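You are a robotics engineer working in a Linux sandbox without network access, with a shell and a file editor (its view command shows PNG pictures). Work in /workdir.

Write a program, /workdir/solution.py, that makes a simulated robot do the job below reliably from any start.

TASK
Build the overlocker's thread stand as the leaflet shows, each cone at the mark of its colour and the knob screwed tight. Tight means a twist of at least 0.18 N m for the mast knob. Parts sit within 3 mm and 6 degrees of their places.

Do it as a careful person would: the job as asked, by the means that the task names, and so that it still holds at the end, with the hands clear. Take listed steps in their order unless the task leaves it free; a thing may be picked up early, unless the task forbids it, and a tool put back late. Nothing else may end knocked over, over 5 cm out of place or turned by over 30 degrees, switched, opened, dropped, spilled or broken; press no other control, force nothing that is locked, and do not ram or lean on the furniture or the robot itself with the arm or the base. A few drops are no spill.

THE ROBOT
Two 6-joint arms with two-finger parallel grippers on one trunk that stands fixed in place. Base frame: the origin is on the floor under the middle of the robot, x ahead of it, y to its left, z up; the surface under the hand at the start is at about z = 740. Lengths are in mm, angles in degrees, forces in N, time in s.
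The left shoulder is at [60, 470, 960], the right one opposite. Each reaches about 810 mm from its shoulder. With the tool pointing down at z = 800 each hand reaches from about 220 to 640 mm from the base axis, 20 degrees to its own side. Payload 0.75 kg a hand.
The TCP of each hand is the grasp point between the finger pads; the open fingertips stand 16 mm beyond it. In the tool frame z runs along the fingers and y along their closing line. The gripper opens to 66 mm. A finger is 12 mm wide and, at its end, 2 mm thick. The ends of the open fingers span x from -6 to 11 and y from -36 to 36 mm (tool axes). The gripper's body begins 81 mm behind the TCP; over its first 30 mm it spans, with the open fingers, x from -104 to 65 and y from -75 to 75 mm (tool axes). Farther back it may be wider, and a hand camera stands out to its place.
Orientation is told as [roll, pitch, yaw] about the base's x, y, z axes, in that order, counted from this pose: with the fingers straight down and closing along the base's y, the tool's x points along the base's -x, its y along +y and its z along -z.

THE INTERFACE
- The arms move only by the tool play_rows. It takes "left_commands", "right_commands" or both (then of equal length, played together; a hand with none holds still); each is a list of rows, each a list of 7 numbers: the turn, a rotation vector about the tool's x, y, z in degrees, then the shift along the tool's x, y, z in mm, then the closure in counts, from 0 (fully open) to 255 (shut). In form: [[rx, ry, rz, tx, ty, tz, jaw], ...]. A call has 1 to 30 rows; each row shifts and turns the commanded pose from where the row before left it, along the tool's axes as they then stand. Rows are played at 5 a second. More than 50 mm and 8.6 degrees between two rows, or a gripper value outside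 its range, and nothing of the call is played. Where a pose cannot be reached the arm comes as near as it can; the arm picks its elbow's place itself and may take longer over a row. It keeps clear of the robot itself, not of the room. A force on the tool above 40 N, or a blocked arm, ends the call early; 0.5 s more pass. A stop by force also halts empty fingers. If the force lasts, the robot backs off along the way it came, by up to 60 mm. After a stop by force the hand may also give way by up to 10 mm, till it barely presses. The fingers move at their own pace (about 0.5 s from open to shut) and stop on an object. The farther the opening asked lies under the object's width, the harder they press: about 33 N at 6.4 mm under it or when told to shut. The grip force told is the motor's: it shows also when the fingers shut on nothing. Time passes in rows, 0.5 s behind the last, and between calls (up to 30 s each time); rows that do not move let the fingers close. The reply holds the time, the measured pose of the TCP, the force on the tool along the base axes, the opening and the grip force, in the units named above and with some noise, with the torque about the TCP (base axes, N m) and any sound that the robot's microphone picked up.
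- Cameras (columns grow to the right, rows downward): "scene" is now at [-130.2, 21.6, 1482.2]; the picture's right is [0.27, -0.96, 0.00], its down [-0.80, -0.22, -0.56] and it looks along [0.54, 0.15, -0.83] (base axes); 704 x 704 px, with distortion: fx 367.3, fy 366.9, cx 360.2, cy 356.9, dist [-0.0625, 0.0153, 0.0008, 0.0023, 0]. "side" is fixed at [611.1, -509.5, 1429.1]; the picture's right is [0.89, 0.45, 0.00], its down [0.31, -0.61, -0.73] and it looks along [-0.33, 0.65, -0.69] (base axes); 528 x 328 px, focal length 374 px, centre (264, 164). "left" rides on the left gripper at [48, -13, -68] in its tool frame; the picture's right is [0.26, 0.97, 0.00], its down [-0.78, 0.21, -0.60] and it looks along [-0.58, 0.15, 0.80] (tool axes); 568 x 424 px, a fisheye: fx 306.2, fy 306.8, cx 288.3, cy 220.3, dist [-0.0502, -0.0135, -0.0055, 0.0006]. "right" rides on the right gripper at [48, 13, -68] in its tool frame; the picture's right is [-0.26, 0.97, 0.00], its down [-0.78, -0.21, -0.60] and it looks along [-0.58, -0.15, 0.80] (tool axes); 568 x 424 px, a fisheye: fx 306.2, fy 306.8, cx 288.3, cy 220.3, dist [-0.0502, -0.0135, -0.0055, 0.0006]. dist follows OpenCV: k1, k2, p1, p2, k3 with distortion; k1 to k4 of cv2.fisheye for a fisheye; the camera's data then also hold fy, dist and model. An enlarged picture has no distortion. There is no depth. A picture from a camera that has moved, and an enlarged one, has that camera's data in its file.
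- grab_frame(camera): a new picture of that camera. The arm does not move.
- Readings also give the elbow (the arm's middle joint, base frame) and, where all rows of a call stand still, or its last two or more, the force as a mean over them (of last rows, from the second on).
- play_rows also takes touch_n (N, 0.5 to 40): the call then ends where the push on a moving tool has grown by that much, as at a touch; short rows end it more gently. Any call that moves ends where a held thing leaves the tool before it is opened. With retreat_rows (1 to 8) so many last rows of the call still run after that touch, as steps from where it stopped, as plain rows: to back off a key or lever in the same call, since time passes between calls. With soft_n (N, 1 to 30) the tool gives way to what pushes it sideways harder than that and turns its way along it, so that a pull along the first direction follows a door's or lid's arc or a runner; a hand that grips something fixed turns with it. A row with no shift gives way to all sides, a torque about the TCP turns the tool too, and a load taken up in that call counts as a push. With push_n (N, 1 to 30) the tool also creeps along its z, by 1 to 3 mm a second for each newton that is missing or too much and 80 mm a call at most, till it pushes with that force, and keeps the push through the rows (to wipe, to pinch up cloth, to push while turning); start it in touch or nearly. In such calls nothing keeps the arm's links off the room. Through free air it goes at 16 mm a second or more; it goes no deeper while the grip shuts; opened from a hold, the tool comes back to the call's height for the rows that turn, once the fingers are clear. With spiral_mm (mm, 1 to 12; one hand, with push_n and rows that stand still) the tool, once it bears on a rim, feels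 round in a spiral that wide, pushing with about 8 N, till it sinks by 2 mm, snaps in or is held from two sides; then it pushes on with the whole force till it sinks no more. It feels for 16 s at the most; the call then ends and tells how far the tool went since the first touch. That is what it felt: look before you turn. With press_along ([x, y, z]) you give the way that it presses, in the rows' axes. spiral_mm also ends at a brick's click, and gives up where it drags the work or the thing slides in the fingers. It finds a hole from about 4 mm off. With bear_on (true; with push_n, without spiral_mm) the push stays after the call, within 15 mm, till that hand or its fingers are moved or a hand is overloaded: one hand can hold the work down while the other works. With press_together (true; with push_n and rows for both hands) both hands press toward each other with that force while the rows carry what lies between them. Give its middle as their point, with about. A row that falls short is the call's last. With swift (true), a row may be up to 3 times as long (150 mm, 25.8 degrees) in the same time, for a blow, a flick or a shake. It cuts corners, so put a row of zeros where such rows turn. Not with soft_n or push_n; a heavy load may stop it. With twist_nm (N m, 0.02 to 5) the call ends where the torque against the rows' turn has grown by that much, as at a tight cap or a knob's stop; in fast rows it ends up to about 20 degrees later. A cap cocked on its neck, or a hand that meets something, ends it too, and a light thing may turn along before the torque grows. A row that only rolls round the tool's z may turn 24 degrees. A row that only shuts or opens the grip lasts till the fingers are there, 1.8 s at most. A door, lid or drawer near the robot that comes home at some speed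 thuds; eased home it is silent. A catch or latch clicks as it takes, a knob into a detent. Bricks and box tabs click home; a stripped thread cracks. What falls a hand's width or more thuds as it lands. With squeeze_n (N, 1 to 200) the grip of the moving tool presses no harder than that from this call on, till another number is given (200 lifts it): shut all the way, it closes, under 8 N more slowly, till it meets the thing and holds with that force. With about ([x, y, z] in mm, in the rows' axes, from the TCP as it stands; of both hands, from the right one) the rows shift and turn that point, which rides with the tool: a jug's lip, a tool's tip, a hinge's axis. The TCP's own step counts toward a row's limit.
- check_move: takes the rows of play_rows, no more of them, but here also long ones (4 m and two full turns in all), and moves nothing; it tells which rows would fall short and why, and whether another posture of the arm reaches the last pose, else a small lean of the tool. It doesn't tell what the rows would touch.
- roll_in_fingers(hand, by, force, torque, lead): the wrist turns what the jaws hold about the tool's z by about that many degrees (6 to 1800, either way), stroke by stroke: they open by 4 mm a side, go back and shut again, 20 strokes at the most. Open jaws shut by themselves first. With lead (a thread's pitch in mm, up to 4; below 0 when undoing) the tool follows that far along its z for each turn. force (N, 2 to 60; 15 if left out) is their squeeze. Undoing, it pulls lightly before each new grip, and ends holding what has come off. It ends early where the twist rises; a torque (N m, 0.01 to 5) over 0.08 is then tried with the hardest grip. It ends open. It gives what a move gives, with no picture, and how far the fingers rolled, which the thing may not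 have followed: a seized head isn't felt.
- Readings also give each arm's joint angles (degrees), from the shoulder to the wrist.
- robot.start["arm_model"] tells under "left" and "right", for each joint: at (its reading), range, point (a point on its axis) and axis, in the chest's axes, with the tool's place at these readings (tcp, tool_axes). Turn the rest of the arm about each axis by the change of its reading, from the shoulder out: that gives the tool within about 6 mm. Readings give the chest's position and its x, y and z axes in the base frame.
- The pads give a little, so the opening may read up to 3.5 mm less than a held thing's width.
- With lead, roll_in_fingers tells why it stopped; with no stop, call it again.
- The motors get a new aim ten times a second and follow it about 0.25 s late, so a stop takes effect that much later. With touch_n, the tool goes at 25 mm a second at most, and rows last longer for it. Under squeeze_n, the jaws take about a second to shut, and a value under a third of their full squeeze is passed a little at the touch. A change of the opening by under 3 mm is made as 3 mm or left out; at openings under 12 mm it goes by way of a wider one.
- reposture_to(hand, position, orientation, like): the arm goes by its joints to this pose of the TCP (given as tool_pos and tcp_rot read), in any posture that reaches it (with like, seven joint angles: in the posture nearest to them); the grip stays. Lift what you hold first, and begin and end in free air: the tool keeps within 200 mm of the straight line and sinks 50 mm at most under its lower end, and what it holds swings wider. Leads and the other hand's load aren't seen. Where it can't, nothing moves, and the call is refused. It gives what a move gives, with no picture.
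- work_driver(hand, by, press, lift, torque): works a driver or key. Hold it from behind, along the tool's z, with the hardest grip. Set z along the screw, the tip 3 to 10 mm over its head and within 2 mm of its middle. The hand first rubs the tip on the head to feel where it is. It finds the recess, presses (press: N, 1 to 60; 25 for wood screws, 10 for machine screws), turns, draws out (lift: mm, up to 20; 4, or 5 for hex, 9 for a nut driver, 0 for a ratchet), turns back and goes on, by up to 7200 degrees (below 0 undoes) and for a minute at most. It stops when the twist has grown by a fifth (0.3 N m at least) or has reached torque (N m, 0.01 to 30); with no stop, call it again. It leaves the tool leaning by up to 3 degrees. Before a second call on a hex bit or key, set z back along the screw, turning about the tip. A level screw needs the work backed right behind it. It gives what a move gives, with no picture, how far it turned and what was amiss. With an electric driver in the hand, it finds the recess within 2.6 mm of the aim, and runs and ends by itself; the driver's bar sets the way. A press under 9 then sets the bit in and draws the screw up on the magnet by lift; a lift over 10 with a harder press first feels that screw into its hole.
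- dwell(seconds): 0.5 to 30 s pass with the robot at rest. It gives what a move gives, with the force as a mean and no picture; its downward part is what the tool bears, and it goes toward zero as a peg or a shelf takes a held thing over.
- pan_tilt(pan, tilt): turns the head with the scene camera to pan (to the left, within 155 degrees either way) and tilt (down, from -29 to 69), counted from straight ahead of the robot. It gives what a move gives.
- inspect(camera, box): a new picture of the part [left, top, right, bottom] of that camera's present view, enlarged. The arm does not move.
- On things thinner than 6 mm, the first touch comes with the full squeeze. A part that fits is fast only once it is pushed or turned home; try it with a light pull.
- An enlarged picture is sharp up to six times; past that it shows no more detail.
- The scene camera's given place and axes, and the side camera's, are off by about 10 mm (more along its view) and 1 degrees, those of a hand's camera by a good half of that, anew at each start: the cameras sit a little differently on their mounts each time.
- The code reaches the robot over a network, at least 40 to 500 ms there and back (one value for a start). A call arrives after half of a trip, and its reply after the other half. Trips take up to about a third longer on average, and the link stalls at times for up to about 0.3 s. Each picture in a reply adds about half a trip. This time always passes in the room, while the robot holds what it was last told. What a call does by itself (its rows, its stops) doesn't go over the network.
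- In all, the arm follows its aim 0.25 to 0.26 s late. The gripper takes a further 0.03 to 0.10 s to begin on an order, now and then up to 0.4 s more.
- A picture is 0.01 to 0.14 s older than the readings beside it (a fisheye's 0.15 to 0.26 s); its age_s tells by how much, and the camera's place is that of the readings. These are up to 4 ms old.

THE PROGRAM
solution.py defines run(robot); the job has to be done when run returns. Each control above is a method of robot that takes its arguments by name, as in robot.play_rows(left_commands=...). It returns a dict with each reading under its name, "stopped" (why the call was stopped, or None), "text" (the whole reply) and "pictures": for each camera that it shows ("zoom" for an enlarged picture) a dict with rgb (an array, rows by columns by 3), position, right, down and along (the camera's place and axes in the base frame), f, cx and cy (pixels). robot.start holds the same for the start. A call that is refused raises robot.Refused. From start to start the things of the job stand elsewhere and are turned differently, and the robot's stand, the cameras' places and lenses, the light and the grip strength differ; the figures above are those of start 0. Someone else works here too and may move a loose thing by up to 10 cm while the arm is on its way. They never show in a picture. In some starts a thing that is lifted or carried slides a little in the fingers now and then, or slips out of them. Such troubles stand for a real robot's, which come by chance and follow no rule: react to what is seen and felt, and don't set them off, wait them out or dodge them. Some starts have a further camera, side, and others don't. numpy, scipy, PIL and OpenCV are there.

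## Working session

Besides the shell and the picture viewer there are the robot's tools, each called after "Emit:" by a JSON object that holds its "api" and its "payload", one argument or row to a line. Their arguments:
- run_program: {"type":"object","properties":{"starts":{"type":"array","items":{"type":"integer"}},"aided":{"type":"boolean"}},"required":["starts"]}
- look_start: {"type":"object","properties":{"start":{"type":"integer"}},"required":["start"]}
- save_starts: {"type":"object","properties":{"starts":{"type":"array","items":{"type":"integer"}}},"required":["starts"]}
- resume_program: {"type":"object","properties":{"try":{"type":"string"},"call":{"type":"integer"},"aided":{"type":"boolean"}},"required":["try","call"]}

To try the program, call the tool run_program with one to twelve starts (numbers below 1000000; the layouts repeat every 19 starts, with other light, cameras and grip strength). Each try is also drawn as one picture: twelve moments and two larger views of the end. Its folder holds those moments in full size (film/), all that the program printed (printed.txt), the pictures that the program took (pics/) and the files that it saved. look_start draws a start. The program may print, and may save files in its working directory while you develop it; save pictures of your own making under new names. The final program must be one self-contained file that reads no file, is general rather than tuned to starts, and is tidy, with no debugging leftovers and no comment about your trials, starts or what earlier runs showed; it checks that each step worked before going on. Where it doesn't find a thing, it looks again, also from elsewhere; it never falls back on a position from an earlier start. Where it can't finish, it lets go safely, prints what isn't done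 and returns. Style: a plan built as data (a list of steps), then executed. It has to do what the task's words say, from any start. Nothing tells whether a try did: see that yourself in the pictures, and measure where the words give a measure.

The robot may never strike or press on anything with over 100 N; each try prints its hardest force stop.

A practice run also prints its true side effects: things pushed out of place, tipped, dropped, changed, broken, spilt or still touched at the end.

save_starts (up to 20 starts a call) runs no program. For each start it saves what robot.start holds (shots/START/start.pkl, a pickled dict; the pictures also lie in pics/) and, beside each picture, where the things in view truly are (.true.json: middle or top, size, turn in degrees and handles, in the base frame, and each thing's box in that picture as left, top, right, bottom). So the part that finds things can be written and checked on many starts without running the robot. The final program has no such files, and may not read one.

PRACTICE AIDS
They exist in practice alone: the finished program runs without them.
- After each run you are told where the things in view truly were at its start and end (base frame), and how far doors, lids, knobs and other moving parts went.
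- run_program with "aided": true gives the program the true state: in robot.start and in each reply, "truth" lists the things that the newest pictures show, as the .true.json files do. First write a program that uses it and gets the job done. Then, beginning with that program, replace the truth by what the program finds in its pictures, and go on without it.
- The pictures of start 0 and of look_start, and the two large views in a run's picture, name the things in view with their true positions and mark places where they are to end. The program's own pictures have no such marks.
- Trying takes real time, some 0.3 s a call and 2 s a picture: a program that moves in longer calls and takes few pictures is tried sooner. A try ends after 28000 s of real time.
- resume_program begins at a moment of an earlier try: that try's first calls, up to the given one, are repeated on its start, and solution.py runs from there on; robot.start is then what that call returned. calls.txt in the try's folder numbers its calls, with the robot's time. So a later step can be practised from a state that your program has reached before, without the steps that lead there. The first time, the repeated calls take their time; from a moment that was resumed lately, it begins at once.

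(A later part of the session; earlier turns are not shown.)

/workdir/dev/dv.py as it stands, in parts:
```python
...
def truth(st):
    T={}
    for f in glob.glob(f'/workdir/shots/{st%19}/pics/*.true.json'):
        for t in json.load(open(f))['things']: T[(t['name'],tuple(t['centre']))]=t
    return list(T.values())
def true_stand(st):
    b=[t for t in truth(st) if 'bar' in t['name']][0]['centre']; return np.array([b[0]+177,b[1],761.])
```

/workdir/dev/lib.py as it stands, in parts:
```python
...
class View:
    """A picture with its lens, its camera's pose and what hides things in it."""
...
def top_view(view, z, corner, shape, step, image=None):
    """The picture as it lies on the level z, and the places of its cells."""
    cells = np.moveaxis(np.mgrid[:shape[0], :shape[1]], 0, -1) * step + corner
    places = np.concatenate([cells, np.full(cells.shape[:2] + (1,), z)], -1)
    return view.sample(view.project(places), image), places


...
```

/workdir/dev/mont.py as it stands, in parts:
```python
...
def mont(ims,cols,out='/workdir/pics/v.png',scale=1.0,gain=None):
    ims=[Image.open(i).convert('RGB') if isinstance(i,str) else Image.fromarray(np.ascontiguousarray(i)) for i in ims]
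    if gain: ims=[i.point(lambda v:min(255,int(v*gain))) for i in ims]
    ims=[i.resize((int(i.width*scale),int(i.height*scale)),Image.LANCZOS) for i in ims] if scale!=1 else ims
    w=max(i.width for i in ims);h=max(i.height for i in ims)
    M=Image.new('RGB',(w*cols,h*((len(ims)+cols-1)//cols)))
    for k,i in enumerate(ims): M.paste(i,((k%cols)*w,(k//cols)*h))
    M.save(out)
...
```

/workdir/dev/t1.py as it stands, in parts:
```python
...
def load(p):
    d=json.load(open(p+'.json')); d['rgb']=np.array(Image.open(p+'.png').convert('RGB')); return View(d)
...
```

```bash
cd /workdir; cat src/c_shapes.py src/d_arm.py
```

```text
# ---------------------------------------------------------------- shapes

# The stand's frame lies in the middle of its base's top, with the colour marks towards -x.
SPINDLES = (123.0, 48.0, -48.0, -123.0)
SPINDLE_TOP, SOCKET_TOP, MARK_X = 72.0, 30.0, -36.7
BOARD_TOP, TABLE_TOP = -12.0, -21.0
BOARD_CENTRE, BOARD_HALF = np.array([-65.0, 0.0, BOARD_TOP]), (160.0, 390.0)
STAND_HEIGHT = 761.0
HUES = {"yellow": 48, "green": 122, "red": 0, "blue": 222}
TINTS = {"yellow": np.array([0.5, 0.3, -0.8]), "green": np.array([-0.45, 0.8, -0.35]),
         "red": np.array([0.8, -0.4, -0.4]), "blue": np.array([-0.6, -0.2, 0.8])}


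def stand_outline(eye, colours, bare=SPINDLES):
    """The marks, the socket, the bare spindles and the far edges of the base and the board."""
    pieces = [rectangle(SOCKET_TOP * Z, (6.4, 6.4), (5, 5), DARK),
              rectangle(SOCKET_TOP * Z, (11.4, 11.4), (4, 4), BRIGHT)]
    for y, colour in zip(SPINDLES, colours):
        contrast = TINTS[colour] + DARK if colour else ANY
        pieces.append(rectangle(np.array([MARK_X, y, 0]), (4.7, 15.35), (0, 6), contrast, 4.7, 2))
    pieces += [flanks(eye, y * Y, (15, 2.9), (SPINDLE_TOP - 3, 2.9), 5) for y in bare]
    for rim in (rectangle(np.zeros(3), (46.6, 161.2), (8, 30), BRIGHT, 14.2, 3),
                rectangle(BOARD_CENTRE, BOARD_HALF, (12, 24), np.array([-0.7, -0.3, 0]))):
        inward = np.cross(Z, rim[:, 3:6])
        pieces.append(rim[(unit(eye - rim[:, :3]) * inward).sum(1) > -0.03])
    return np.vstack(pieces)


def finger_outline(width):
    pieces = []
    for side in (1, -1):
        edge = np.array([[14.1, 14.8, -14], [8.5, 0.3, 16], [-1.5, -0.1, 15], [-15.8, 4.0, -24]])
        edge = ((edge + width / 2 * Y) * [1, side, 1])[::side]
        pieces += [line(a, b, count, DARK, margin)
                   for a, b, count, margin in zip(edge, edge[1:], (10, 5, 10), (0.12, 0.25, 0.12))]
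    return np.vstack(pieces)


class Lathe:
    """A round part. Its profile runs from foot to top as (height, radius, contrast of the face above)."""

    round = True

    def __init__(self, foot, profile, bores):
        self.levels = np.array([row[:2] for row in profile], float)
        self.paints = [foot] + [row[2] for row in profile]
        self.bores = bores
        self.height, self.radius = self.levels.max(0)
        rise, growth = np.diff(self.levels, axis=0).T
        self.slopes = np.vstack([[0, -1], unit(np.c_[rise, -growth]), [0, 1]])
        heights = np.linspace(0, self.height, int(self.height / 9) + 2)
        self.hull = np.vstack([r * ring(24) + z * Z for z, r in self.levels])
        self.skin = np.vstack([self.radius_at(z) * ring(24) + z * Z for z in heights])

    def radius_at(self, z):
        return np.interp(z, *self.levels.T)

    def distance(self, points):
        r, z = np.hypot(points[..., 0], points[..., 1]), points[..., 2]
        return box_distance(np.stack([r - self.radius_at(z), np.abs(z - self.height / 2) - self.height / 2], -1))

    def outline(self, eye):
        pieces = []
        for k, (z, r) in enumerate(self.levels):
            rows = arc(z * Z, r, int(r * 1.5) + 12)
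            sight = unit(eye - rows[:, :3])
            radial = np.cross(rows[:, 3:6], Z)
            below, above = [((a * radial + b * Z) * sight).sum(1) for a, b in self.slopes[k:k + 2]]
            rows[:, 6:] = np.outer(above > 0, self.paints[k + 1]) - np.outer(below > 0, self.paints[k])
            crease = (above > 0) & (below > 0)
            keep = (np.maximum(above, below) > 0.08) & (~crease | rows[:, 6:].any(1))
            pieces.append(rows[keep & (np.minimum(np.abs(above), np.abs(below)) > 0.05)])
        for lower, upper, paint in zip(self.levels, self.levels[1:], self.paints[1:]):
            if upper[0] - lower[0] > 15:
                pieces.append(flanks(eye, np.zeros(3), lower, upper, int((upper[0] - lower[0]) / 4), paint))
        for z, facing, (radius, contrast) in zip((0, self.height), (-1, 1), self.bores):
            if facing * unit(eye - z * Z)[2] > 0.2:
                pieces.append(arc(z * Z, radius, int(radius) + 12, facing * contrast))
        return np.vstack(pieces)


class Prism:
    """A part made of boxes (centre, half sizes) with details drawn on its top."""

    round = False

    def __init__(self, boxes, paint, details=None):
        self.boxes, self.paint, self.details = np.array(boxes, float), paint, details
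        self.hull = np.vstack([centre + half * grid(*[(-1, 1)] * 3) for centre, half in self.boxes])
        self.skin = np.vstack([centre + grid(*[np.linspace(-h, h, int(h / 4) + 2) for h in half])
                               for centre, half in self.boxes])
        self.height = self.hull[:, 2].max()

    def distance(self, points):
        return np.min([box_distance(np.abs(points - centre) - half) for centre, half in self.boxes], axis=0)

    def outline(self, eye):
        centre, half = self.boxes[0]
        pieces = [self.details(eye)] if self.details else []
        faces = [sign * axis for axis in np.eye(3) for sign in (1, -1)]
        facing = [unit(eye - centre - half * face) @ face for face in faces]
        for (a, seen), (b, other) in product(zip(faces, facing), repeat=2):
            along = np.cross(a, b)
            if along.any() and seen > 0.06 and (other < 0 or 0.1 < other < seen and not self.paint.any()):
                middle, reach = centre + half * (a + b), half * along
                pieces.append(line(middle - reach, middle + reach, int(size(reach) / 5) + 4, self.paint, 0.06))
        return np.vstack(pieces)


def box_distance(beyond):
    return np.linalg.norm(np.maximum(beyond, 0), axis=-1) + np.minimum(beyond.max(-1), 0)


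def cone_shape(colour):
    tint = TINTS[colour]
    return Lathe(ANY, [(0, 27.5, ANY), (7, 27.5, tint), (88, 19.5, tint), (95, 13, ANY), (105, 11.5, BRIGHT)],
                 [(25, DARK), (9.5, DARK)])


def bar_details(eye):
    eyelets = [arc(y * Y + 12 * Z, r, 12, contrast) for y in SPINDLES for r, contrast in ((5.5, BRIGHT), (2.7, DARK))]
    return np.vstack(eyelets + [rectangle(12 * Z, (4.6, 4.6), (4, 4))])


PAD = Lathe(DARK, [(0, 27, DARK), (9, 27, DARK)], [(4, DARK), (4, DARK)])
INSERT = Lathe(ANY, [(0, 21, ANY), (40, 16, BRIGHT)], [(3.7, DARK), (3.7, DARK)])
KNOB = Lathe(TINTS["red"], [(0, 9, TINTS["red"]), (8, 14.5, TINTS["red"]), (20, 14.5, TINTS["red"])],
             [(3, DARK), (0, ANY)])
CONES = {colour: cone_shape(colour) for colour in HUES}
MAST = Prism([((0, 0, 95), (6, 6, 95)), ((0, 0, 201.5), (4, 4, 11.5))], ANY)
BAR = Prism([((0, 0, 6), (10, 135, 6))], DARK, bar_details)


# ---------------------------------------------------------------- the arms

JOINTS = [0, 1, 3, 4, 5, 6]
OPEN, FINGERTIP = 66.0, 16.0
FRICTION = np.array([0.12, 1.0, 0.45, 0.25, 0.22, 0.22])


class Setback(Exception):
    """Something went wrong that another attempt may put right."""


class Arm:
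    """One arm: its kinematics, its calibration, and moves that allow for the joints' friction."""

    def __init__(self, robot, side):
        self.robot, self.side = robot, side
        start, model = robot.start, robot.start["arm_model"][side]
        points, axes = np.array(model["point"])[JOINTS], np.array(model["axis"])[JOINTS]
        self.limits = np.array(model["range"])[JOINTS]
        self.shoulder = points[1] + start["chest position"]
        self.sense = np.sign(axes[0, 2])
        self.upper, self.fore = size(points[2] - points[1]), size(points[4] - points[2])
        self.hand = size(model["tcp"] - points[4])
        self.crook = angle(points[2] - points[1], Z) - model["at"][1]
        self.offsets = np.zeros(6)
        self.read(start)
        self.told_mount = inv(self.fk(self.q)) @ View(start["pictures"][side]).told
        self.mount = self.told_mount
        self.aim = self.q.copy()
        self.ahead, self.behind = FRICTION.copy(), -FRICTION
        self.opening = OPEN
        self.load = None

    def read(self, reply):
        turns = reply[self.side + "_tcp_rot"]
        R = rot(turns[2] * Z) @ rot(turns[1] * Y) @ rot(turns[0] * X) @ rot(180 * Y)
        rough = np.array(reply[self.side + "_joint angles"])[JOINTS]
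        self.q = self.ik(pose(R, reply[self.side + "_tool_pos"]), rough, strict=False)
        self.width = reply[self.side + "_gripper_width"]
        self.grip = reply[self.side + "_finger_force"]
        self.force = np.array(reply[self.side + "_force"])
        self.reply = reply

    def skeleton(self, q):
        """The elbow, the wrist and the tool's pose at these joint angles."""
        waist = rot(self.sense * q[0] * Z)
        elbow = self.shoulder + self.upper * (waist @ rot((q[1] + self.crook) * Y))[:, 2]
        forearm = waist @ rot((q[1] + q[2]) * Y)
        wrist = elbow + self.fore * forearm[:, 2]
        R = forearm @ rot(self.sense * q[3] * Z) @ rot(q[4] * Y) @ rot(self.sense * q[5] * Z)
        return elbow, wrist, pose(R, wrist + self.hand * R[:, 2])

    def fk(self, q):
        return self.skeleton(q)[2]

    def ik(self, T, near=None, strict=True):
        """The joint angles for a pose, or None where it is not well within reach."""
        wrist = T[:3, 3] - self.hand * T[:3, 2] - self.shoulder
        cosine = (wrist @ wrist - self.upper ** 2 - self.fore ** 2) / (2 * self.upper * self.fore)
        if strict and cosine > 0.9:
            return None
        bend = np.arccos(np.clip(cosine, -1, 1))
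        rise = np.arctan2(self.fore * np.sin(bend), self.upper + self.fore * np.cos(bend))
        pitch = angle(wrist, Z) - np.degrees(rise)
        R = (rot(heading(wrist) * Z) @ rot((pitch + np.degrees(bend)) * Y)).T @ T[:3, :3]
        q = np.array([heading(wrist), pitch - self.crook, np.degrees(bend) + self.crook,
                      heading(R[:, 2]), angle(R[:, 2], Z), heading([-R[2, 0], R[2, 1]])])
        q[[0, 3, 5]] *= self.sense
        if near is not None:
            flipped = q * [1, 1, 1, 1, -1, 1] + [0, 0, 0, 180, 0, 180]
            q = min((near + wrap(option - near) for option in (q, flipped)), key=lambda o: size(o - near))
        margin = np.array([5, 4, 4, 12, 6, 8])
        within = (q > self.limits[:, 0] + margin).all() and (q < self.limits[:, 1] - margin).all()
        return q if not strict or (within and abs(q[4]) > 14) else None

    @property
    def joints(self):
        """The true joint angles."""
        return self.q + self.offsets

    @property
    def T(self):
        """The tool's true pose."""
        return self.fk(self.joints)

    def play(self, aims, opening=None, **options):
        """Plays one row towards each aim, given in joint angles as the motors read them."""
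        self.opening = self.opening if opening is None else opening
        jaw = int(round(255 * (1 - np.clip(self.opening / OPEN, 0, 1))))
        last, rows = self.aim, []
        for aim in aims:
            step = gap(self.fk(last), self.fk(aim))
            pieces = int(max(size(step[:3]) / 8.2, size(step[3:]) / 48)) + 1
            poses = [self.fk(q) for q in np.linspace(last, aim, pieces + 1)]
            rows += [[*map(float, gap(a, b)), jaw] for a, b in zip(poses, poses[1:])]
            last = aim
        self.aim = np.array(last)
        for first in range(0, len(rows), 30):
            self.read(self.robot.play_rows(**{self.side + "_commands": rows[first:first + 30]}, **options))
            if self.reply["stopped"]:
                self.forget_aim()
                return self.reply["stopped"]
        return None

    def forget_aim(self):
        self.aim = self.q.copy()
        self.ahead, self.behind = FRICTION.copy(), -FRICTION

    def lead(self, motion):
        """How far the aim has to run ahead of each joint for it to make this motion."""
        middle, half = (self.ahead + self.behind) / 2, (self.ahead - self.behind) / 2
        return middle + half * np.clip(motion / 0.08, -1, 1)

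    def follow(self, path, opening=None, learn=True, **options):
        """Runs through true joint angles, a row for each."""
        path = np.array(path) - self.offsets
        motions = np.diff(np.vstack([self.q, path]), axis=0)
        aims = [q + self.lead(motion) for q, motion in zip(path, motions)]
        stopped = self.play(aims + aims[-1:], opening, **options)
        if learn and not stopped:
            self.learn_friction(motions[-1], path[-1] - self.q)
        return stopped

    def learn_friction(self, motion, short):
        forward, backward = motion > 0.08, motion < -0.08
        self.ahead = self.ahead + 0.6 * short * forward
        self.behind = self.behind + 0.6 * short * backward
        band = np.clip(self.ahead - self.behind, 1.2 * FRICTION, 3 * FRICTION)
        self.behind = np.where(forward, self.ahead - band, self.behind)
        self.ahead = self.behind + band

    def rest(self, opening=None, rows=1, **options):
        """Takes the strain off the joints, so that they do not creep, and sets the fingers."""
        return self.play([self.q + self.lead(np.zeros(6))] * rows, opening, **options)

    def straight(self, goal, step=30.0, start=None):
        """Joint angles along the straight way to a pose, or None where it leaves the reach."""
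        path = [self.joints if start is None else start]
        T = self.fk(path[0])
        way = gap(T, goal)
        count = int(max(size(way[3:]) / step, size(way[:3]) / min(6.0, step / 2))) + 1
        for k in range(1, count + 1):
            q = self.ik(between(T, goal, k / count), path[-1], strict=k == count)
            if q is None or np.abs(q - path[-1]).max() > 30:
                return None
            path.append(q)
        return path[1:]

    def sweep(self, start, end, step=42.0):
        """Joint angles along the straight way between two postures, eased at both ends."""
        poses = [self.fk(q) for q in np.linspace(start, end, 9)]
        ways = np.array([gap(a, b) for a, b in zip(poses, poses[1:])])
        rows = 8 * max(np.linalg.norm(ways[:, 3:], axis=1).max() / step,
                       np.linalg.norm(ways[:, :3], axis=1).max() / 7.2, np.abs(end - start).max() / 100)
        speeds = np.r_[0.5, np.ones(int(rows)), 0.5]
        return [start + (end - start) * share for share in np.cumsum(speeds) / speeds.sum()]

    def slide(self, goal, step=30.0, opening=None, **options):
        """Moves the tool straight to a pose."""
        path = self.straight(goal, step)
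        if path is None:
            raise Setback(f"the {self.side} arm cannot reach its goal")
        return self.follow(path, opening, **options)

    def settle(self, goal, tolerance=0.6, tries=5, point=(0, 0, 0)):
        """Corrects the tool's pose until a point that rides with it is where the goal has it."""
        for attempt in range(tries + 1):
            miss = size(at(goal, point) - at(self.T, point))
            if miss < tolerance and size(gap(self.T, goal)[:3]) < 1.5 * tolerance or attempt == tries:
                return miss
            self.slide(goal)
```

```bash
cd /workdir; cat src/e_calib.py; cat dev/dv.py dev/mont.py dev/build.py
```

```text
# ---------------------------------------------------------------- calibration

def top_view(view, z, corner, shape, step, image=None):
    """The picture as it lies on the level z, and the places of its cells."""
    cells = np.moveaxis(np.mgrid[:shape[0], :shape[1]], 0, -1) * step + corner
    places = np.concatenate([cells, np.full(cells.shape[:2] + (1,), z)], -1)
    return view.sample(view.project(places), image), places


def hue_and_chroma(rgb):
    hsv = cv2.cvtColor(np.asarray(rgb, np.float32).reshape(1, -1, 3), cv2.COLOR_RGB2HSV)[0]
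    return hsv[:, 0].reshape(rgb.shape[:-1]), hsv[:, 1].reshape(rgb.shape[:-1])


def white_of(view, stand):
    """The colour that the stand's white base has in this picture."""
    points = at(stand, grid((-20, 35), span(140, 10), (0,)))
    points = points[view.shows(points)]
    return np.percentile(view.sample(view.project(points)), 65, axis=0) if len(points) > 8 else None


def find_stand(view):
    """The stand's pose and the colours of its marks, from its row of four marks; or None."""
    picture, places = top_view(view, STAND_HEIGHT, np.array([150, -500]), (300, 600), 2.0)
    chroma = hue_and_chroma(picture / np.median(picture, axis=(0, 1)))[1] * view.shows(places)
    marked = cv2.GaussianBlur(cv2.morphologyEx(chroma, cv2.MORPH_TOPHAT, np.ones((11, 11))), (0, 0), 2)
    marked *= cv2.GaussianBlur(picture.mean(2), (0, 0), 7)
    options = []
    for yaw in range(-90, 90, 2):
        moves = [np.c_[np.eye(2), -y / 2 * level(yaw + 90)[1::-1]] for y in SPINDLES]
        merit = np.min([cv2.warpAffine(marked, move, marked.shape[::-1]) for move in moves], axis=0)
        options.append((merit.max(), yaw, places.reshape(-1, 3)[merit.argmax()]))
    _, yaw, middle = max(options, key=lambda option: option[0])
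    found = []
    for turn in (yaw, yaw + 180):
        T = pose(rot(turn * Z), middle - MARK_X * level(turn))
        white = white_of(view, T)
        if white is None:
            continue
        hues = hue_and_chroma(view.sample(view.project(at(T, grid((MARK_X,), SPINDLES, (0,))))) / white)[0]
        colours = [min(HUES, key=lambda name: abs(wrap(hue - HUES[name]))) for hue in hues]
        result = fit([view], lambda eye: stand_outline(eye, colours), T, (1.5, 1.5, 3, 8, 8, 15), (6, 4, 3, 2))
        if result.good(0.45) and len(set(colours)) == 4:
            found.append((result.score, result.T, colours))
    return max(found, key=lambda option: option[0])[1:] if found else None


class Calibration:
    """Finds the stand's pose, the arms' joint offsets and the hand cameras' mounts together."""

    SPREAD = np.r_[2, 15, 15, 4, np.tile([0.7, 0.7, 1, 2, 2, 4, 0.6, 0.6, 0.6, 6, 6, 6], 2)]
    WOBBLE = np.diag(np.square([0.08, 0.08, 0.08, 0.25, 0.25, 0.25]))

    def __init__(self, arms, seen):
        self.arms = arms
        self.guess = pose(rot(heading(seen[:, 0]) * Z), [*seen[:2, 3], STAND_HEIGHT])
        self.stand = self.guess
        self.x = np.zeros(len(self.SPREAD))
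        self.sightings = []

    def unpack(self, x):
        return self.guess @ nudge(np.r_[0, 0, x[:4]]), x[4:10], x[10:]

    def columns(self, arm):
        first = 4 + 12 * self.arms.index(arm)
        return np.r_[:4, first:first + 12]

    def add(self, arm, q, camera, information):
        """Takes in a camera pose measured against the stand, or against the fingers if q is None."""
        weight = np.linalg.solve(np.eye(6) + information @ self.WOBBLE, information)
        self.sightings.append((arm, q, camera, weight))
        del self.sightings[24:-16]
        for _ in range(4):
            normal, slope = np.diag(1 / self.SPREAD ** 2), self.x / self.SPREAD ** 2
            for sighting in self.sightings:
                columns = self.columns(sighting[0])
                miss, J = jacobian(lambda x: self.miss(x, *sighting[:3]), self.x[columns])
                weight = sighting[3] / (1 + miss @ sighting[3] @ miss / 40)
                normal[np.ix_(columns, columns)] += J.T @ weight @ J
                slope[columns] += J.T @ weight @ miss
            step = np.linalg.solve(normal, slope)
            self.x = self.x - step
            if np.abs(step).max() < 0.1:
                break
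        for each in self.arms:
            self.stand, each.offsets, mount = self.unpack(self.x[self.columns(each)])
            each.mount = each.told_mount @ nudge(mount)

    def miss(self, x, arm, q, camera):
        stand, offsets, mount = self.unpack(x)
        mount = arm.told_mount @ nudge(mount)
        return gap(camera, mount if q is None else inv(stand) @ arm.fk(q + offsets) @ mount)


from lib import *
import pickle,types,json,glob
from mont import mont
from PIL import Image
np.set_printoptions(linewidth=200,suppress=True,precision=2)
def loadpic(p):
    d=json.load(open(p+'.json')); d['rgb']=np.array(Image.open(p+'.png').convert('RGB')); return d
def draw(v,items,z=2,crop=None,gain=1.0):
    im=cv2.resize(np.clip(v.rgb*gain,0,255).astype(np.uint8),None,fx=z,fy=z,interpolation=cv2.INTER_CUBIC); U=[]
    for shape,T in items:
        P=at(T,shape(at(inv(T),v.eye))[:,:3]); ok=v.shows(P)
        for u,o in zip(v.project(P),ok):
            u=((u+.5)*z-.5).round().astype(int)
            if np.abs(u).max()<3000: cv2.circle(im,tuple(map(int,u)),1,(255,0,255) if o else (0,255,255),-1); U.append(u)
    if crop and U:
        U=np.array(U); lo=np.clip(U.min(0)-crop,0,None); hi=U.max(0)+crop; im=im[lo[1]:hi[1],lo[0]:hi[0]]
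    return im
def truth(st):
    T={}
    for f in glob.glob(f'/workdir/shots/{st%19}/pics/*.true.json'):
        for t in json.load(open(f))['things']: T[(t['name'],tuple(t['centre']))]=t
    return list(T.values())
def true_stand(st):
    b=[t for t in truth(st) if 'bar' in t['name']][0]['centre']; return np.array([b[0]+177,b[1],761.])
import sys
from PIL import Image
import numpy as np
def mont(ims,cols,out='/workdir/pics/v.png',scale=1.0,gain=None):
    ims=[Image.open(i).convert('RGB') if isinstance(i,str) else Image.fromarray(np.ascontiguousarray(i)) for i in ims]
    if gain: ims=[i.point(lambda v:min(255,int(v*gain))) for i in ims]
    ims=[i.resize((int(i.width*scale),int(i.height*scale)),Image.LANCZOS) for i in ims] if scale!=1 else ims
    w=max(i.width for i in ims);h=max(i.height for i in ims)
    M=Image.new('RGB',(w*cols,h*((len(ims)+cols-1)//cols)))
    for k,i in enumerate(ims): M.paste(i,((k%cols)*w,(k//cols)*h))
    M.save(out)
if __name__=='__main__':
    mont(sys.argv[3:],int(sys.argv[1]),scale=float(sys.argv[2]))
import sys,glob,os
src=''.join(open(f).read() for f in sorted(glob.glob('/workdir/src/*.py')))
open('/workdir/dev/lib.py','w').write(src)
extra=''.join('\n\n'+open('/workdir/dev/'+f).read() for f in sys.argv[1:])
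open('/workdir/solution.py','w').write(src.rstrip()+'\n'+extra)
```

View /workdir/start0/pics/000_scene.png

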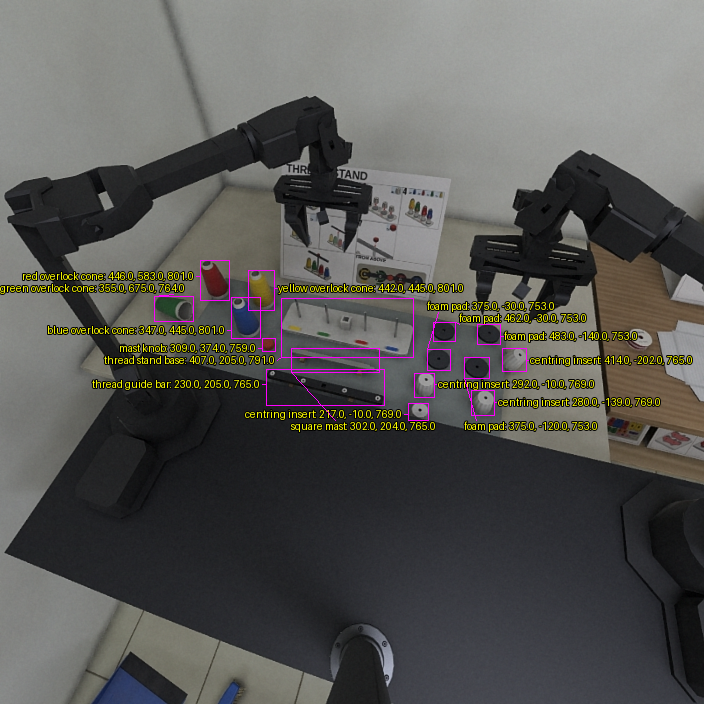

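```bash
cd /workdir; cat dev/explore3.py; cat dev/t5.py; ls runs/004_start10/pics | head -50; python3 -c "
import json
d=json.load(open('/workdir/shots/0/pics/000_scene.true.json'))
print(d.keys())
for t in d['things']: print(t)
" | cut -c1-400
```

```text
import sys; sys.path.insert(0,'/workdir/dev')
import numpy as np, pickle, time
from v0 import *
J=[0,1,3,4,5,6]
class Chain:
    def __init__(s,m):
        s.q0=np.array(m['at'])[J]; s.pt=np.array(m['point'])[J]+[0,0,960]; s.ax=unit(np.array(m['axis'])[J])
        s.T0=pose(Rot.from_matrix(np.array(m['tool_axes']).T).as_matrix(),np.array(m['tcp'])+[0,0,960])
    def fk(s,q,full=False):
        T=np.eye(4);A=[];P=[]
        for a,p,d in zip(s.ax,s.pt,q-s.q0):
            A.append(T[:3,:3]@a);P.append(at(T,p)); R=rot(a*d); T=T@pose(R,p-R@p)
        T=T@s.T0
        return (T,np.array(A),np.array(P)) if full else T
    def ik(s,G,q):
        q=np.array(q,float)
        for _ in range(30):
            T,A,P=s.fk(q,True); e=np.r_[G[:3,3]-T[:3,3],rvec(G[:3,:3]@T[:3,:3].T)]
            if np.abs(e).max()<1e-3:break
            Jm=np.c_[np.cross(A,T[:3,3]-P)*np.pi/180,A].T; q+=np.clip(np.linalg.solve(Jm,e),-15,15)
        return q
def run(robot):
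    t0=time.time()
    log=[];fr=[]
    s=robot.start
    H=('left','right')
    ch={h:Chain(s['arm_model'][h]) for h in H}
    cmd={h:pose(Rof(s[h+'_tcp_rot']),s[h+'_tool_pos']) for h in H}
    def goT(h,G,jaw=0,step=35,still=2):
        R,q=cmd[h][:3,:3],cmd[h][:3,3]; R1=G[:3,:3]; p=G[:3,3]
        rv=rvec(R.T@R1)
        n=int(max(1,np.ceil(np.linalg.norm(p-q)/step),np.ceil(np.linalg.norm(rv)/8)))
        rows=[[*(rv/n),*((R@rot(rv*i/n)).T@(p-q)/n),jaw] for i in range(n)]+[[0]*6+[jaw]]*still
        for i in range(0,len(rows),30):
            r=robot.play_rows(**{h+'_commands':[list(map(float,x)) for x in rows[i:i+30]]})
        cmd[h]=G
        if r['stopped']: print(r['stopped'])
        return r
    def go(h,p,rpy,**k): return goT(h,pose(Rof(rpy),p),**k)
    def pic(h,r,tag):
        g=robot.grab_frame(camera=h)
        log.append((h,{k:v for k,v in r.items() if k not in('truth','pictures')},g['pictures'][h],tag))
    base=[t for t in s['truth'] if 'stand' in t['name']][0]
    c=np.array(base['centre']); 
    if 'board' in base['name']: c[0]+=65
    X,Y=c[:2]
    for h in H:
        for j in (0,90,170,255):
            r=goT(h,cmd[h],jaw=j,still=4); pic(h,r,'jaw')
    print(robot.check_move(left_commands=[[0,0,0,0,0,5,0]]))
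    print(robot.check_move(left_commands=[[0,0,0,-600,0,5,0]]))
    for p,rpy in [((0,0,930),(0,0,0)),((0,60,920),(0,0,60)),((0,-30,900),(0,0,-90)),((-30,-60,900),(0,-25,-40)),((0,0,920),(25,0,0)),((0,0,920),(-25,0,0)),((0,0,940),(0,20,0)),((-100,-80,860),(0,10,0)),((-170,0,860),(0,10,0))]:
        pic('left',go('left',[X+p[0],Y+p[1],p[2]],rpy,still=4),'cal')
    for p,rpy in [((-20,-30,880),(0,0,-30)),((-40,100,1000),(0,-30,-20))]:
        r=go('left',[X+p[0],Y+p[1],p[2]],rpy,still=4)
        q=ch['left'].ik(cmd['left'],np.array(r['left_joint angles'])[J])
        sc=np.array([.25,.5,.35,.4,.4,.4])
        for d in [1,1,1,1,1,0,-1,-1,-1,-1,-1,-1,-1,-1,-1,0,5,3,0,-8,0,4]:
            q=q+d*sc*np.array([1,1,1,1,-1,1]); r=goT('left',ch['left'].fk(q),still=2)
            qm=ch['left'].ik(pose(Rof(r['left_tcp_rot']),r['left_tool_pos']),q); fr.append((q,qm,r['left_force'],r['left_ft_torque'],r['time']))
    go('left',[330,560,1100],(0,0,0))
    for p,rpy in [((330,-60,950),(0,-20,50)),((330,-40,950),(0,-30,0)),((300,-60,920),(0,-20,110))]:
        pic('right',go('right',p,rpy,still=4),'cal')
    go('right',[300,-330,1080],(0,0,0))
    r=robot.pan_tilt(pan=np.degrees(np.arctan2(Y,X+130)),tilt=50); pic('scene',r,'head')
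    pickle.dump((s,log,fr),open('log.pkl','wb'))
    print('real',time.time()-t0)
from dv import *
for st in range(19):
    s=pickle.load(open(f'../shots/{st}/start.pkl','rb')); v=View(s['pictures']['scene']); r=find_stand(v)
    print(st,r and ((r[0][:3,3]-true_stand(st)),rotvec(r[0][:3,:3]),[c[0] for c in r[1]]))
000_left.json
000_left.png
000_right.json
000_right.png
000_scene.json
000_scene.png
000_side.json
000_side.png
002_left.json
002_left.png
004_left.json
004_left.png
007_left.json
007_left.png
009_left.json
009_left.png
011_right.json
011_right.png
014_right.json
014_right.png
016_right.json
016_right.png
018_right.json
018_right.png
023_left.json
023_left.png
025_left.json
025_left.png
028_left.json
028_left.png
030_left.json
030_left.png
033_left.json
033_left.png
035_left.json
035_left.png
038_left.json
038_left.png
040_left.json
040_left.png
043_left.json
043_left.png
104_right.json
104_right.png
107_right.json
107_right.png
109_right.json
109_right.png
113_scene.json
113_scene.png
dict_keys(['time_s', 'things'])
{'name': 'foam pad', 'centre': [462.0, -30.0, 753.0], 'size': [54.0, 54.0, 9.0], 'yaw': -90.0, 'tilt': 0, 'foot_top_z': [749.0, 758.0], 'box': [433, 322, 455, 341]}
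{'name': 'centring insert', 'centre': [292.0, -10.0, 769.0], 'size': [43.0, 43.0, 40.0], 'yaw': -90.0, 'tilt': 0, 'foot_top_z': [749.0, 789.0], 'box': [414, 373, 434, 397]}
{'name': 'yellow overlock cone', 'centre': [442.0, 445.0, 801.0], 'size': [57.0, 57.0, 105.0], 'yaw': -90.0, 'tilt': 0, 'foot_top_z': [749.0, 854.0], 'box': [248, 270, 274, 310]}
{'name': 'foam pad', 'centre': [483.0, -140.0, 753.0], 'size': [54.0, 54.0, 9.0], 'yaw': 6.0, 'tilt': 0, 'foot_top_z': [749.0, 758.0], 'box': [477, 324, 500, 344]}
{'name': 'centring insert', 'centre': [414.0, -202.0, 765.0], 'size': [43.0, 43.0, 40.0], 'yaw': -104.0, 'tilt': 16, 'foot_top_z': [739.0, 791.0], 'box': [502, 348, 526, 371]}
{'name': 'green overlock cone', 'centre': [355.0, 675.0, 764.0], 'size': [57.0, 57.0, 105.0], 'yaw': 173.0, 'tilt': 96, 'foot_top_z': [723.0, 805.0], 'box': [154, 296, 193, 321]}
{'name': 'foam pad', 'centre': [375.0, -30.0, 753.0], 'size': [54.0, 54.0, 9.0], 'yaw': -90.0, 'tilt': 0, 'foot_top_z': [749.0, 758.0], 'box': [427, 349, 450, 370]}
{'name': 'centring insert', 'centre': [217.0, -10.0, 769.0], 'size': [43.0, 43.0, 40.0], 'yaw': -90.0, 'tilt': 0, 'foot_top_z': [749.0, 789.0], 'box': [408, 403, 428, 420]}
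{'name': 'red overlock cone', 'centre': [446.0, 583.0, 801.0], 'size': [57.0, 57.0, 105.0], 'yaw': 79.0, 'tilt': 0, 'foot_top_z': [749.0, 854.0], 'box': [200, 260, 229, 300]}
{'name': 'foam pad', 'centre': [375.0, -120.0, 753.0], 'size': [54.0, 54.0, 9.0], 'yaw': -90.0, 'tilt': 0, 'foot_top_z': [749.0, 758.0], 'box': [464, 357, 489, 378]}
{'name': 'centring insert', 'centre': [280.0, -139.0, 769.0], 'size': [43.0, 43.0, 40.0], 'yaw': -130.0, 'tilt': 0, 'foot_top_z': [749.0, 789.0], 'box': [471, 390, 494, 415]}
{'name': 'blue overlock cone', 'centre': [347.0, 445.0, 801.0], 'size': [57.0, 57.0, 105.0], 'yaw': -90.0, 'tilt': 0, 'foot_top_z': [749.0, 854.0], 'box': [231, 297, 260, 338]}
{'name': 'square mast', 'centre': [302.0, 204.0, 765.0], 'size': [12.0, 12.0, 213.0], 'yaw': 177.0, 'tilt': 90, 'foot_top_z': [759.0, 771.0], 'box': [291, 348, 379, 372]}
{'name': 'thread guide bar', 'centre': [230.0, 205.0, 765.0], 'size': [270.0, 20.0, 12.0], 'yaw': -90.0, 'tilt': 0, 'foot_top_z': [759.0, 771.0], 'box': [266, 369, 384, 405]}
{'name': 'mast knob', 'centre': [309.0, 374.0, 759.0], 'size': [30.0, 30.0, 20.0], 'yaw': 54.0, 'tilt': 0, 'foot_top_z': [749.0, 769.0], 'box': [262, 338, 275, 351]}
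{'name': 'thread stand base', 'centre': [407.0, 205.0, 791.0], 'size': [324.0, 94.0, 84.0], 'yaw': -90.0, 'tilt': 0, 'foot_top_z': [749.0, 833.0], 'box': [281, 298, 413, 357]}
```

```bash
cd /workdir/dev; cat > t6.py <<'E'
from dv import *
for st in range(19):
    T=truth(st); c=true_stand(st); s=f'{st:2d} S{c[0]:.0f},{c[1]:.0f} '
    for key,ab in (('pad','P'),('insert','I'),('cone','C'),('knob','K')):
        s+=ab+':'
        for t in T:
            if key in t['name']:
                s+=(t['name'][0] if key=='cone' else '')+f"{t['centre'][0]:.0f},{t['centre'][1]:.0f}"+(f"/{t['tilt']}" if t['tilt'] else '')+(f"y{t['yaw']:.0f}" if t['tilt']>60 else '')+' '
    print(s)
E
python3 t6.py
```

```text
 0 S407,205 P:462,-30 483,-140 375,-30 375,-120 I:292,-10 414,-202/16 217,-10 280,-139 C:y442,445 g355,675/96y173 r446,583 b347,445 K:309,374 
 1 S457,155 P:512,-80 567,-160/13 432,-245/14 433,-163 I:346,-224 326,3 354,-115 267,-145 C:y472,395 g323,471 r526,505 b397,395 K:297,375 
 2 S407,205 P:462,-30 422,-104 375,-30 432,-199/13 I:352,-198/18 332,-106 253,1 217,-95 C:y486,490 g276,676/96y-12 r393,551 b287,492 K:247,425 
 3 S407,305 P:462,70 455,-65 375,70 363,-59 I:324,161 286,-36 217,90 217,5 C:y428,552 g347,640 r554,764/96y-33 b347,545 K:319,452 
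 4 S457,155 P:509,-72 561,-193/15 454,-244/15 425,-170 I:410,-86 334,-192 267,-60 330,-82 C:y492,395 g356,482 r506,508 b417,405 K:333,302 
 5 S407,205 P:462,-30 463,-180 367,-48 368,-180 I:287,-200/17 283,-31 217,-10 250,-97 C:y457,416 g361,563 r473,545 b347,445 K:285,470 
 6 S407,305 P:462,70 510,-22/16 375,70 409,-28 I:304,141 306,40 303,-64 217,5 C:y442,545 g400,684 r593,655/96y108 b367,591 K:279,476 
 7 S407,155 P:458,-65 508,-193/17 375,-80 375,-170 I:305,-128 294,-234 278,-25 375,-252/15 C:y384,390 g291,529 r465,527 b283,361 K:258,458 
 8 S457,255 P:307,-148/13 509,-137/20 425,-39 406,-114 I:308,24 318,-70 358,105 492,28 C:y476,466 g337,638 r573,732/96y-15 b390,548 K:310,503 
 9 S507,155 P:392,-13 507,-155 475,-80 580,-249/13 I:386,-223 492,-254/15 317,-60 376,-154 C:y542,395 g510,637/96y-8 r591,498 b443,462 K:395,332 
10 S407,105 P:505,-193/18 505,-271/18 387,-125 407,-206 I:285,-263 292,-195 252,-90 217,-195 C:y479,334 g392,452 r588,466/96y-29 b357,365 K:302,246 
11 S407,305 P:473,42 467,-88/18 303,11 360,-83 I:299,138 390,-6 217,90 217,5 C:y372,514 g295,683 r391,618 b278,588 K:260,478 
12 S407,205 P:494,-59 514,-151/14 375,-30 375,-120 I:295,-87 292,-172 275,12 374,-202/16 C:y496,509 g325,677/96y30 r468,686/96y-170 b307,456 K:241,450 
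13 S457,305 P:560,42/15 539,-52 425,70 430,-86/20 I:311,-77 342,5 267,90 267,5 C:y495,520 g375,777/96y-160 r472,644 b397,545 K:306,506 
14 S457,155 P:566,-111/13 556,-189/18 425,-80 405,-216 I:342,-60 325,-144 312,-252/16 267,-145 C:y508,374 g368,523 r513,639/96y171 b381,390 K:310,329 
15 S407,205 P:435,-16 464,-193/16 294,52 477,-107 I:290,-25 272,-94 217,-10 291,-172 C:y460,416 g389,580 r493,527 b320,457 K:285,344 
16 S407,205 P:293,11 506,-108/18 353,-71 450,-27 I:298,-159 395,-201/17 217,-10 217,-95 C:y464,415 g266,494 r379,548 b347,445 K:247,425 
17 S457,305 P:512,70 568,-35/12 418,87 475,-91/17 I:322,131 345,-23 347,-102/16 267,5 C:y481,543 g400,672 r492,640 b397,545 K:312,599 
18 S407,255 P:483,0 439,-118 364,12 320,-122 I:292,40 292,-45 217,40 217,-45 C:y441,462 g271,614 r476,596 b344,513 K:247,475 
```

```bash
cd /workdir/dev; cat > t7.py <<'E'
from dv import *
s=pickle.load(open(f'../shots/10/start.pkl','rb')); v=View(s['pictures']['scene'])
pic,pl=top_view(v,761,np.array([150,-500]),(300,600),2.0)
mont([s['pictures']['scene']['rgb'],pic[::-1,::-1].astype(np.uint8)],2)
E
python3 t7.py
```

```text
(no output)
```

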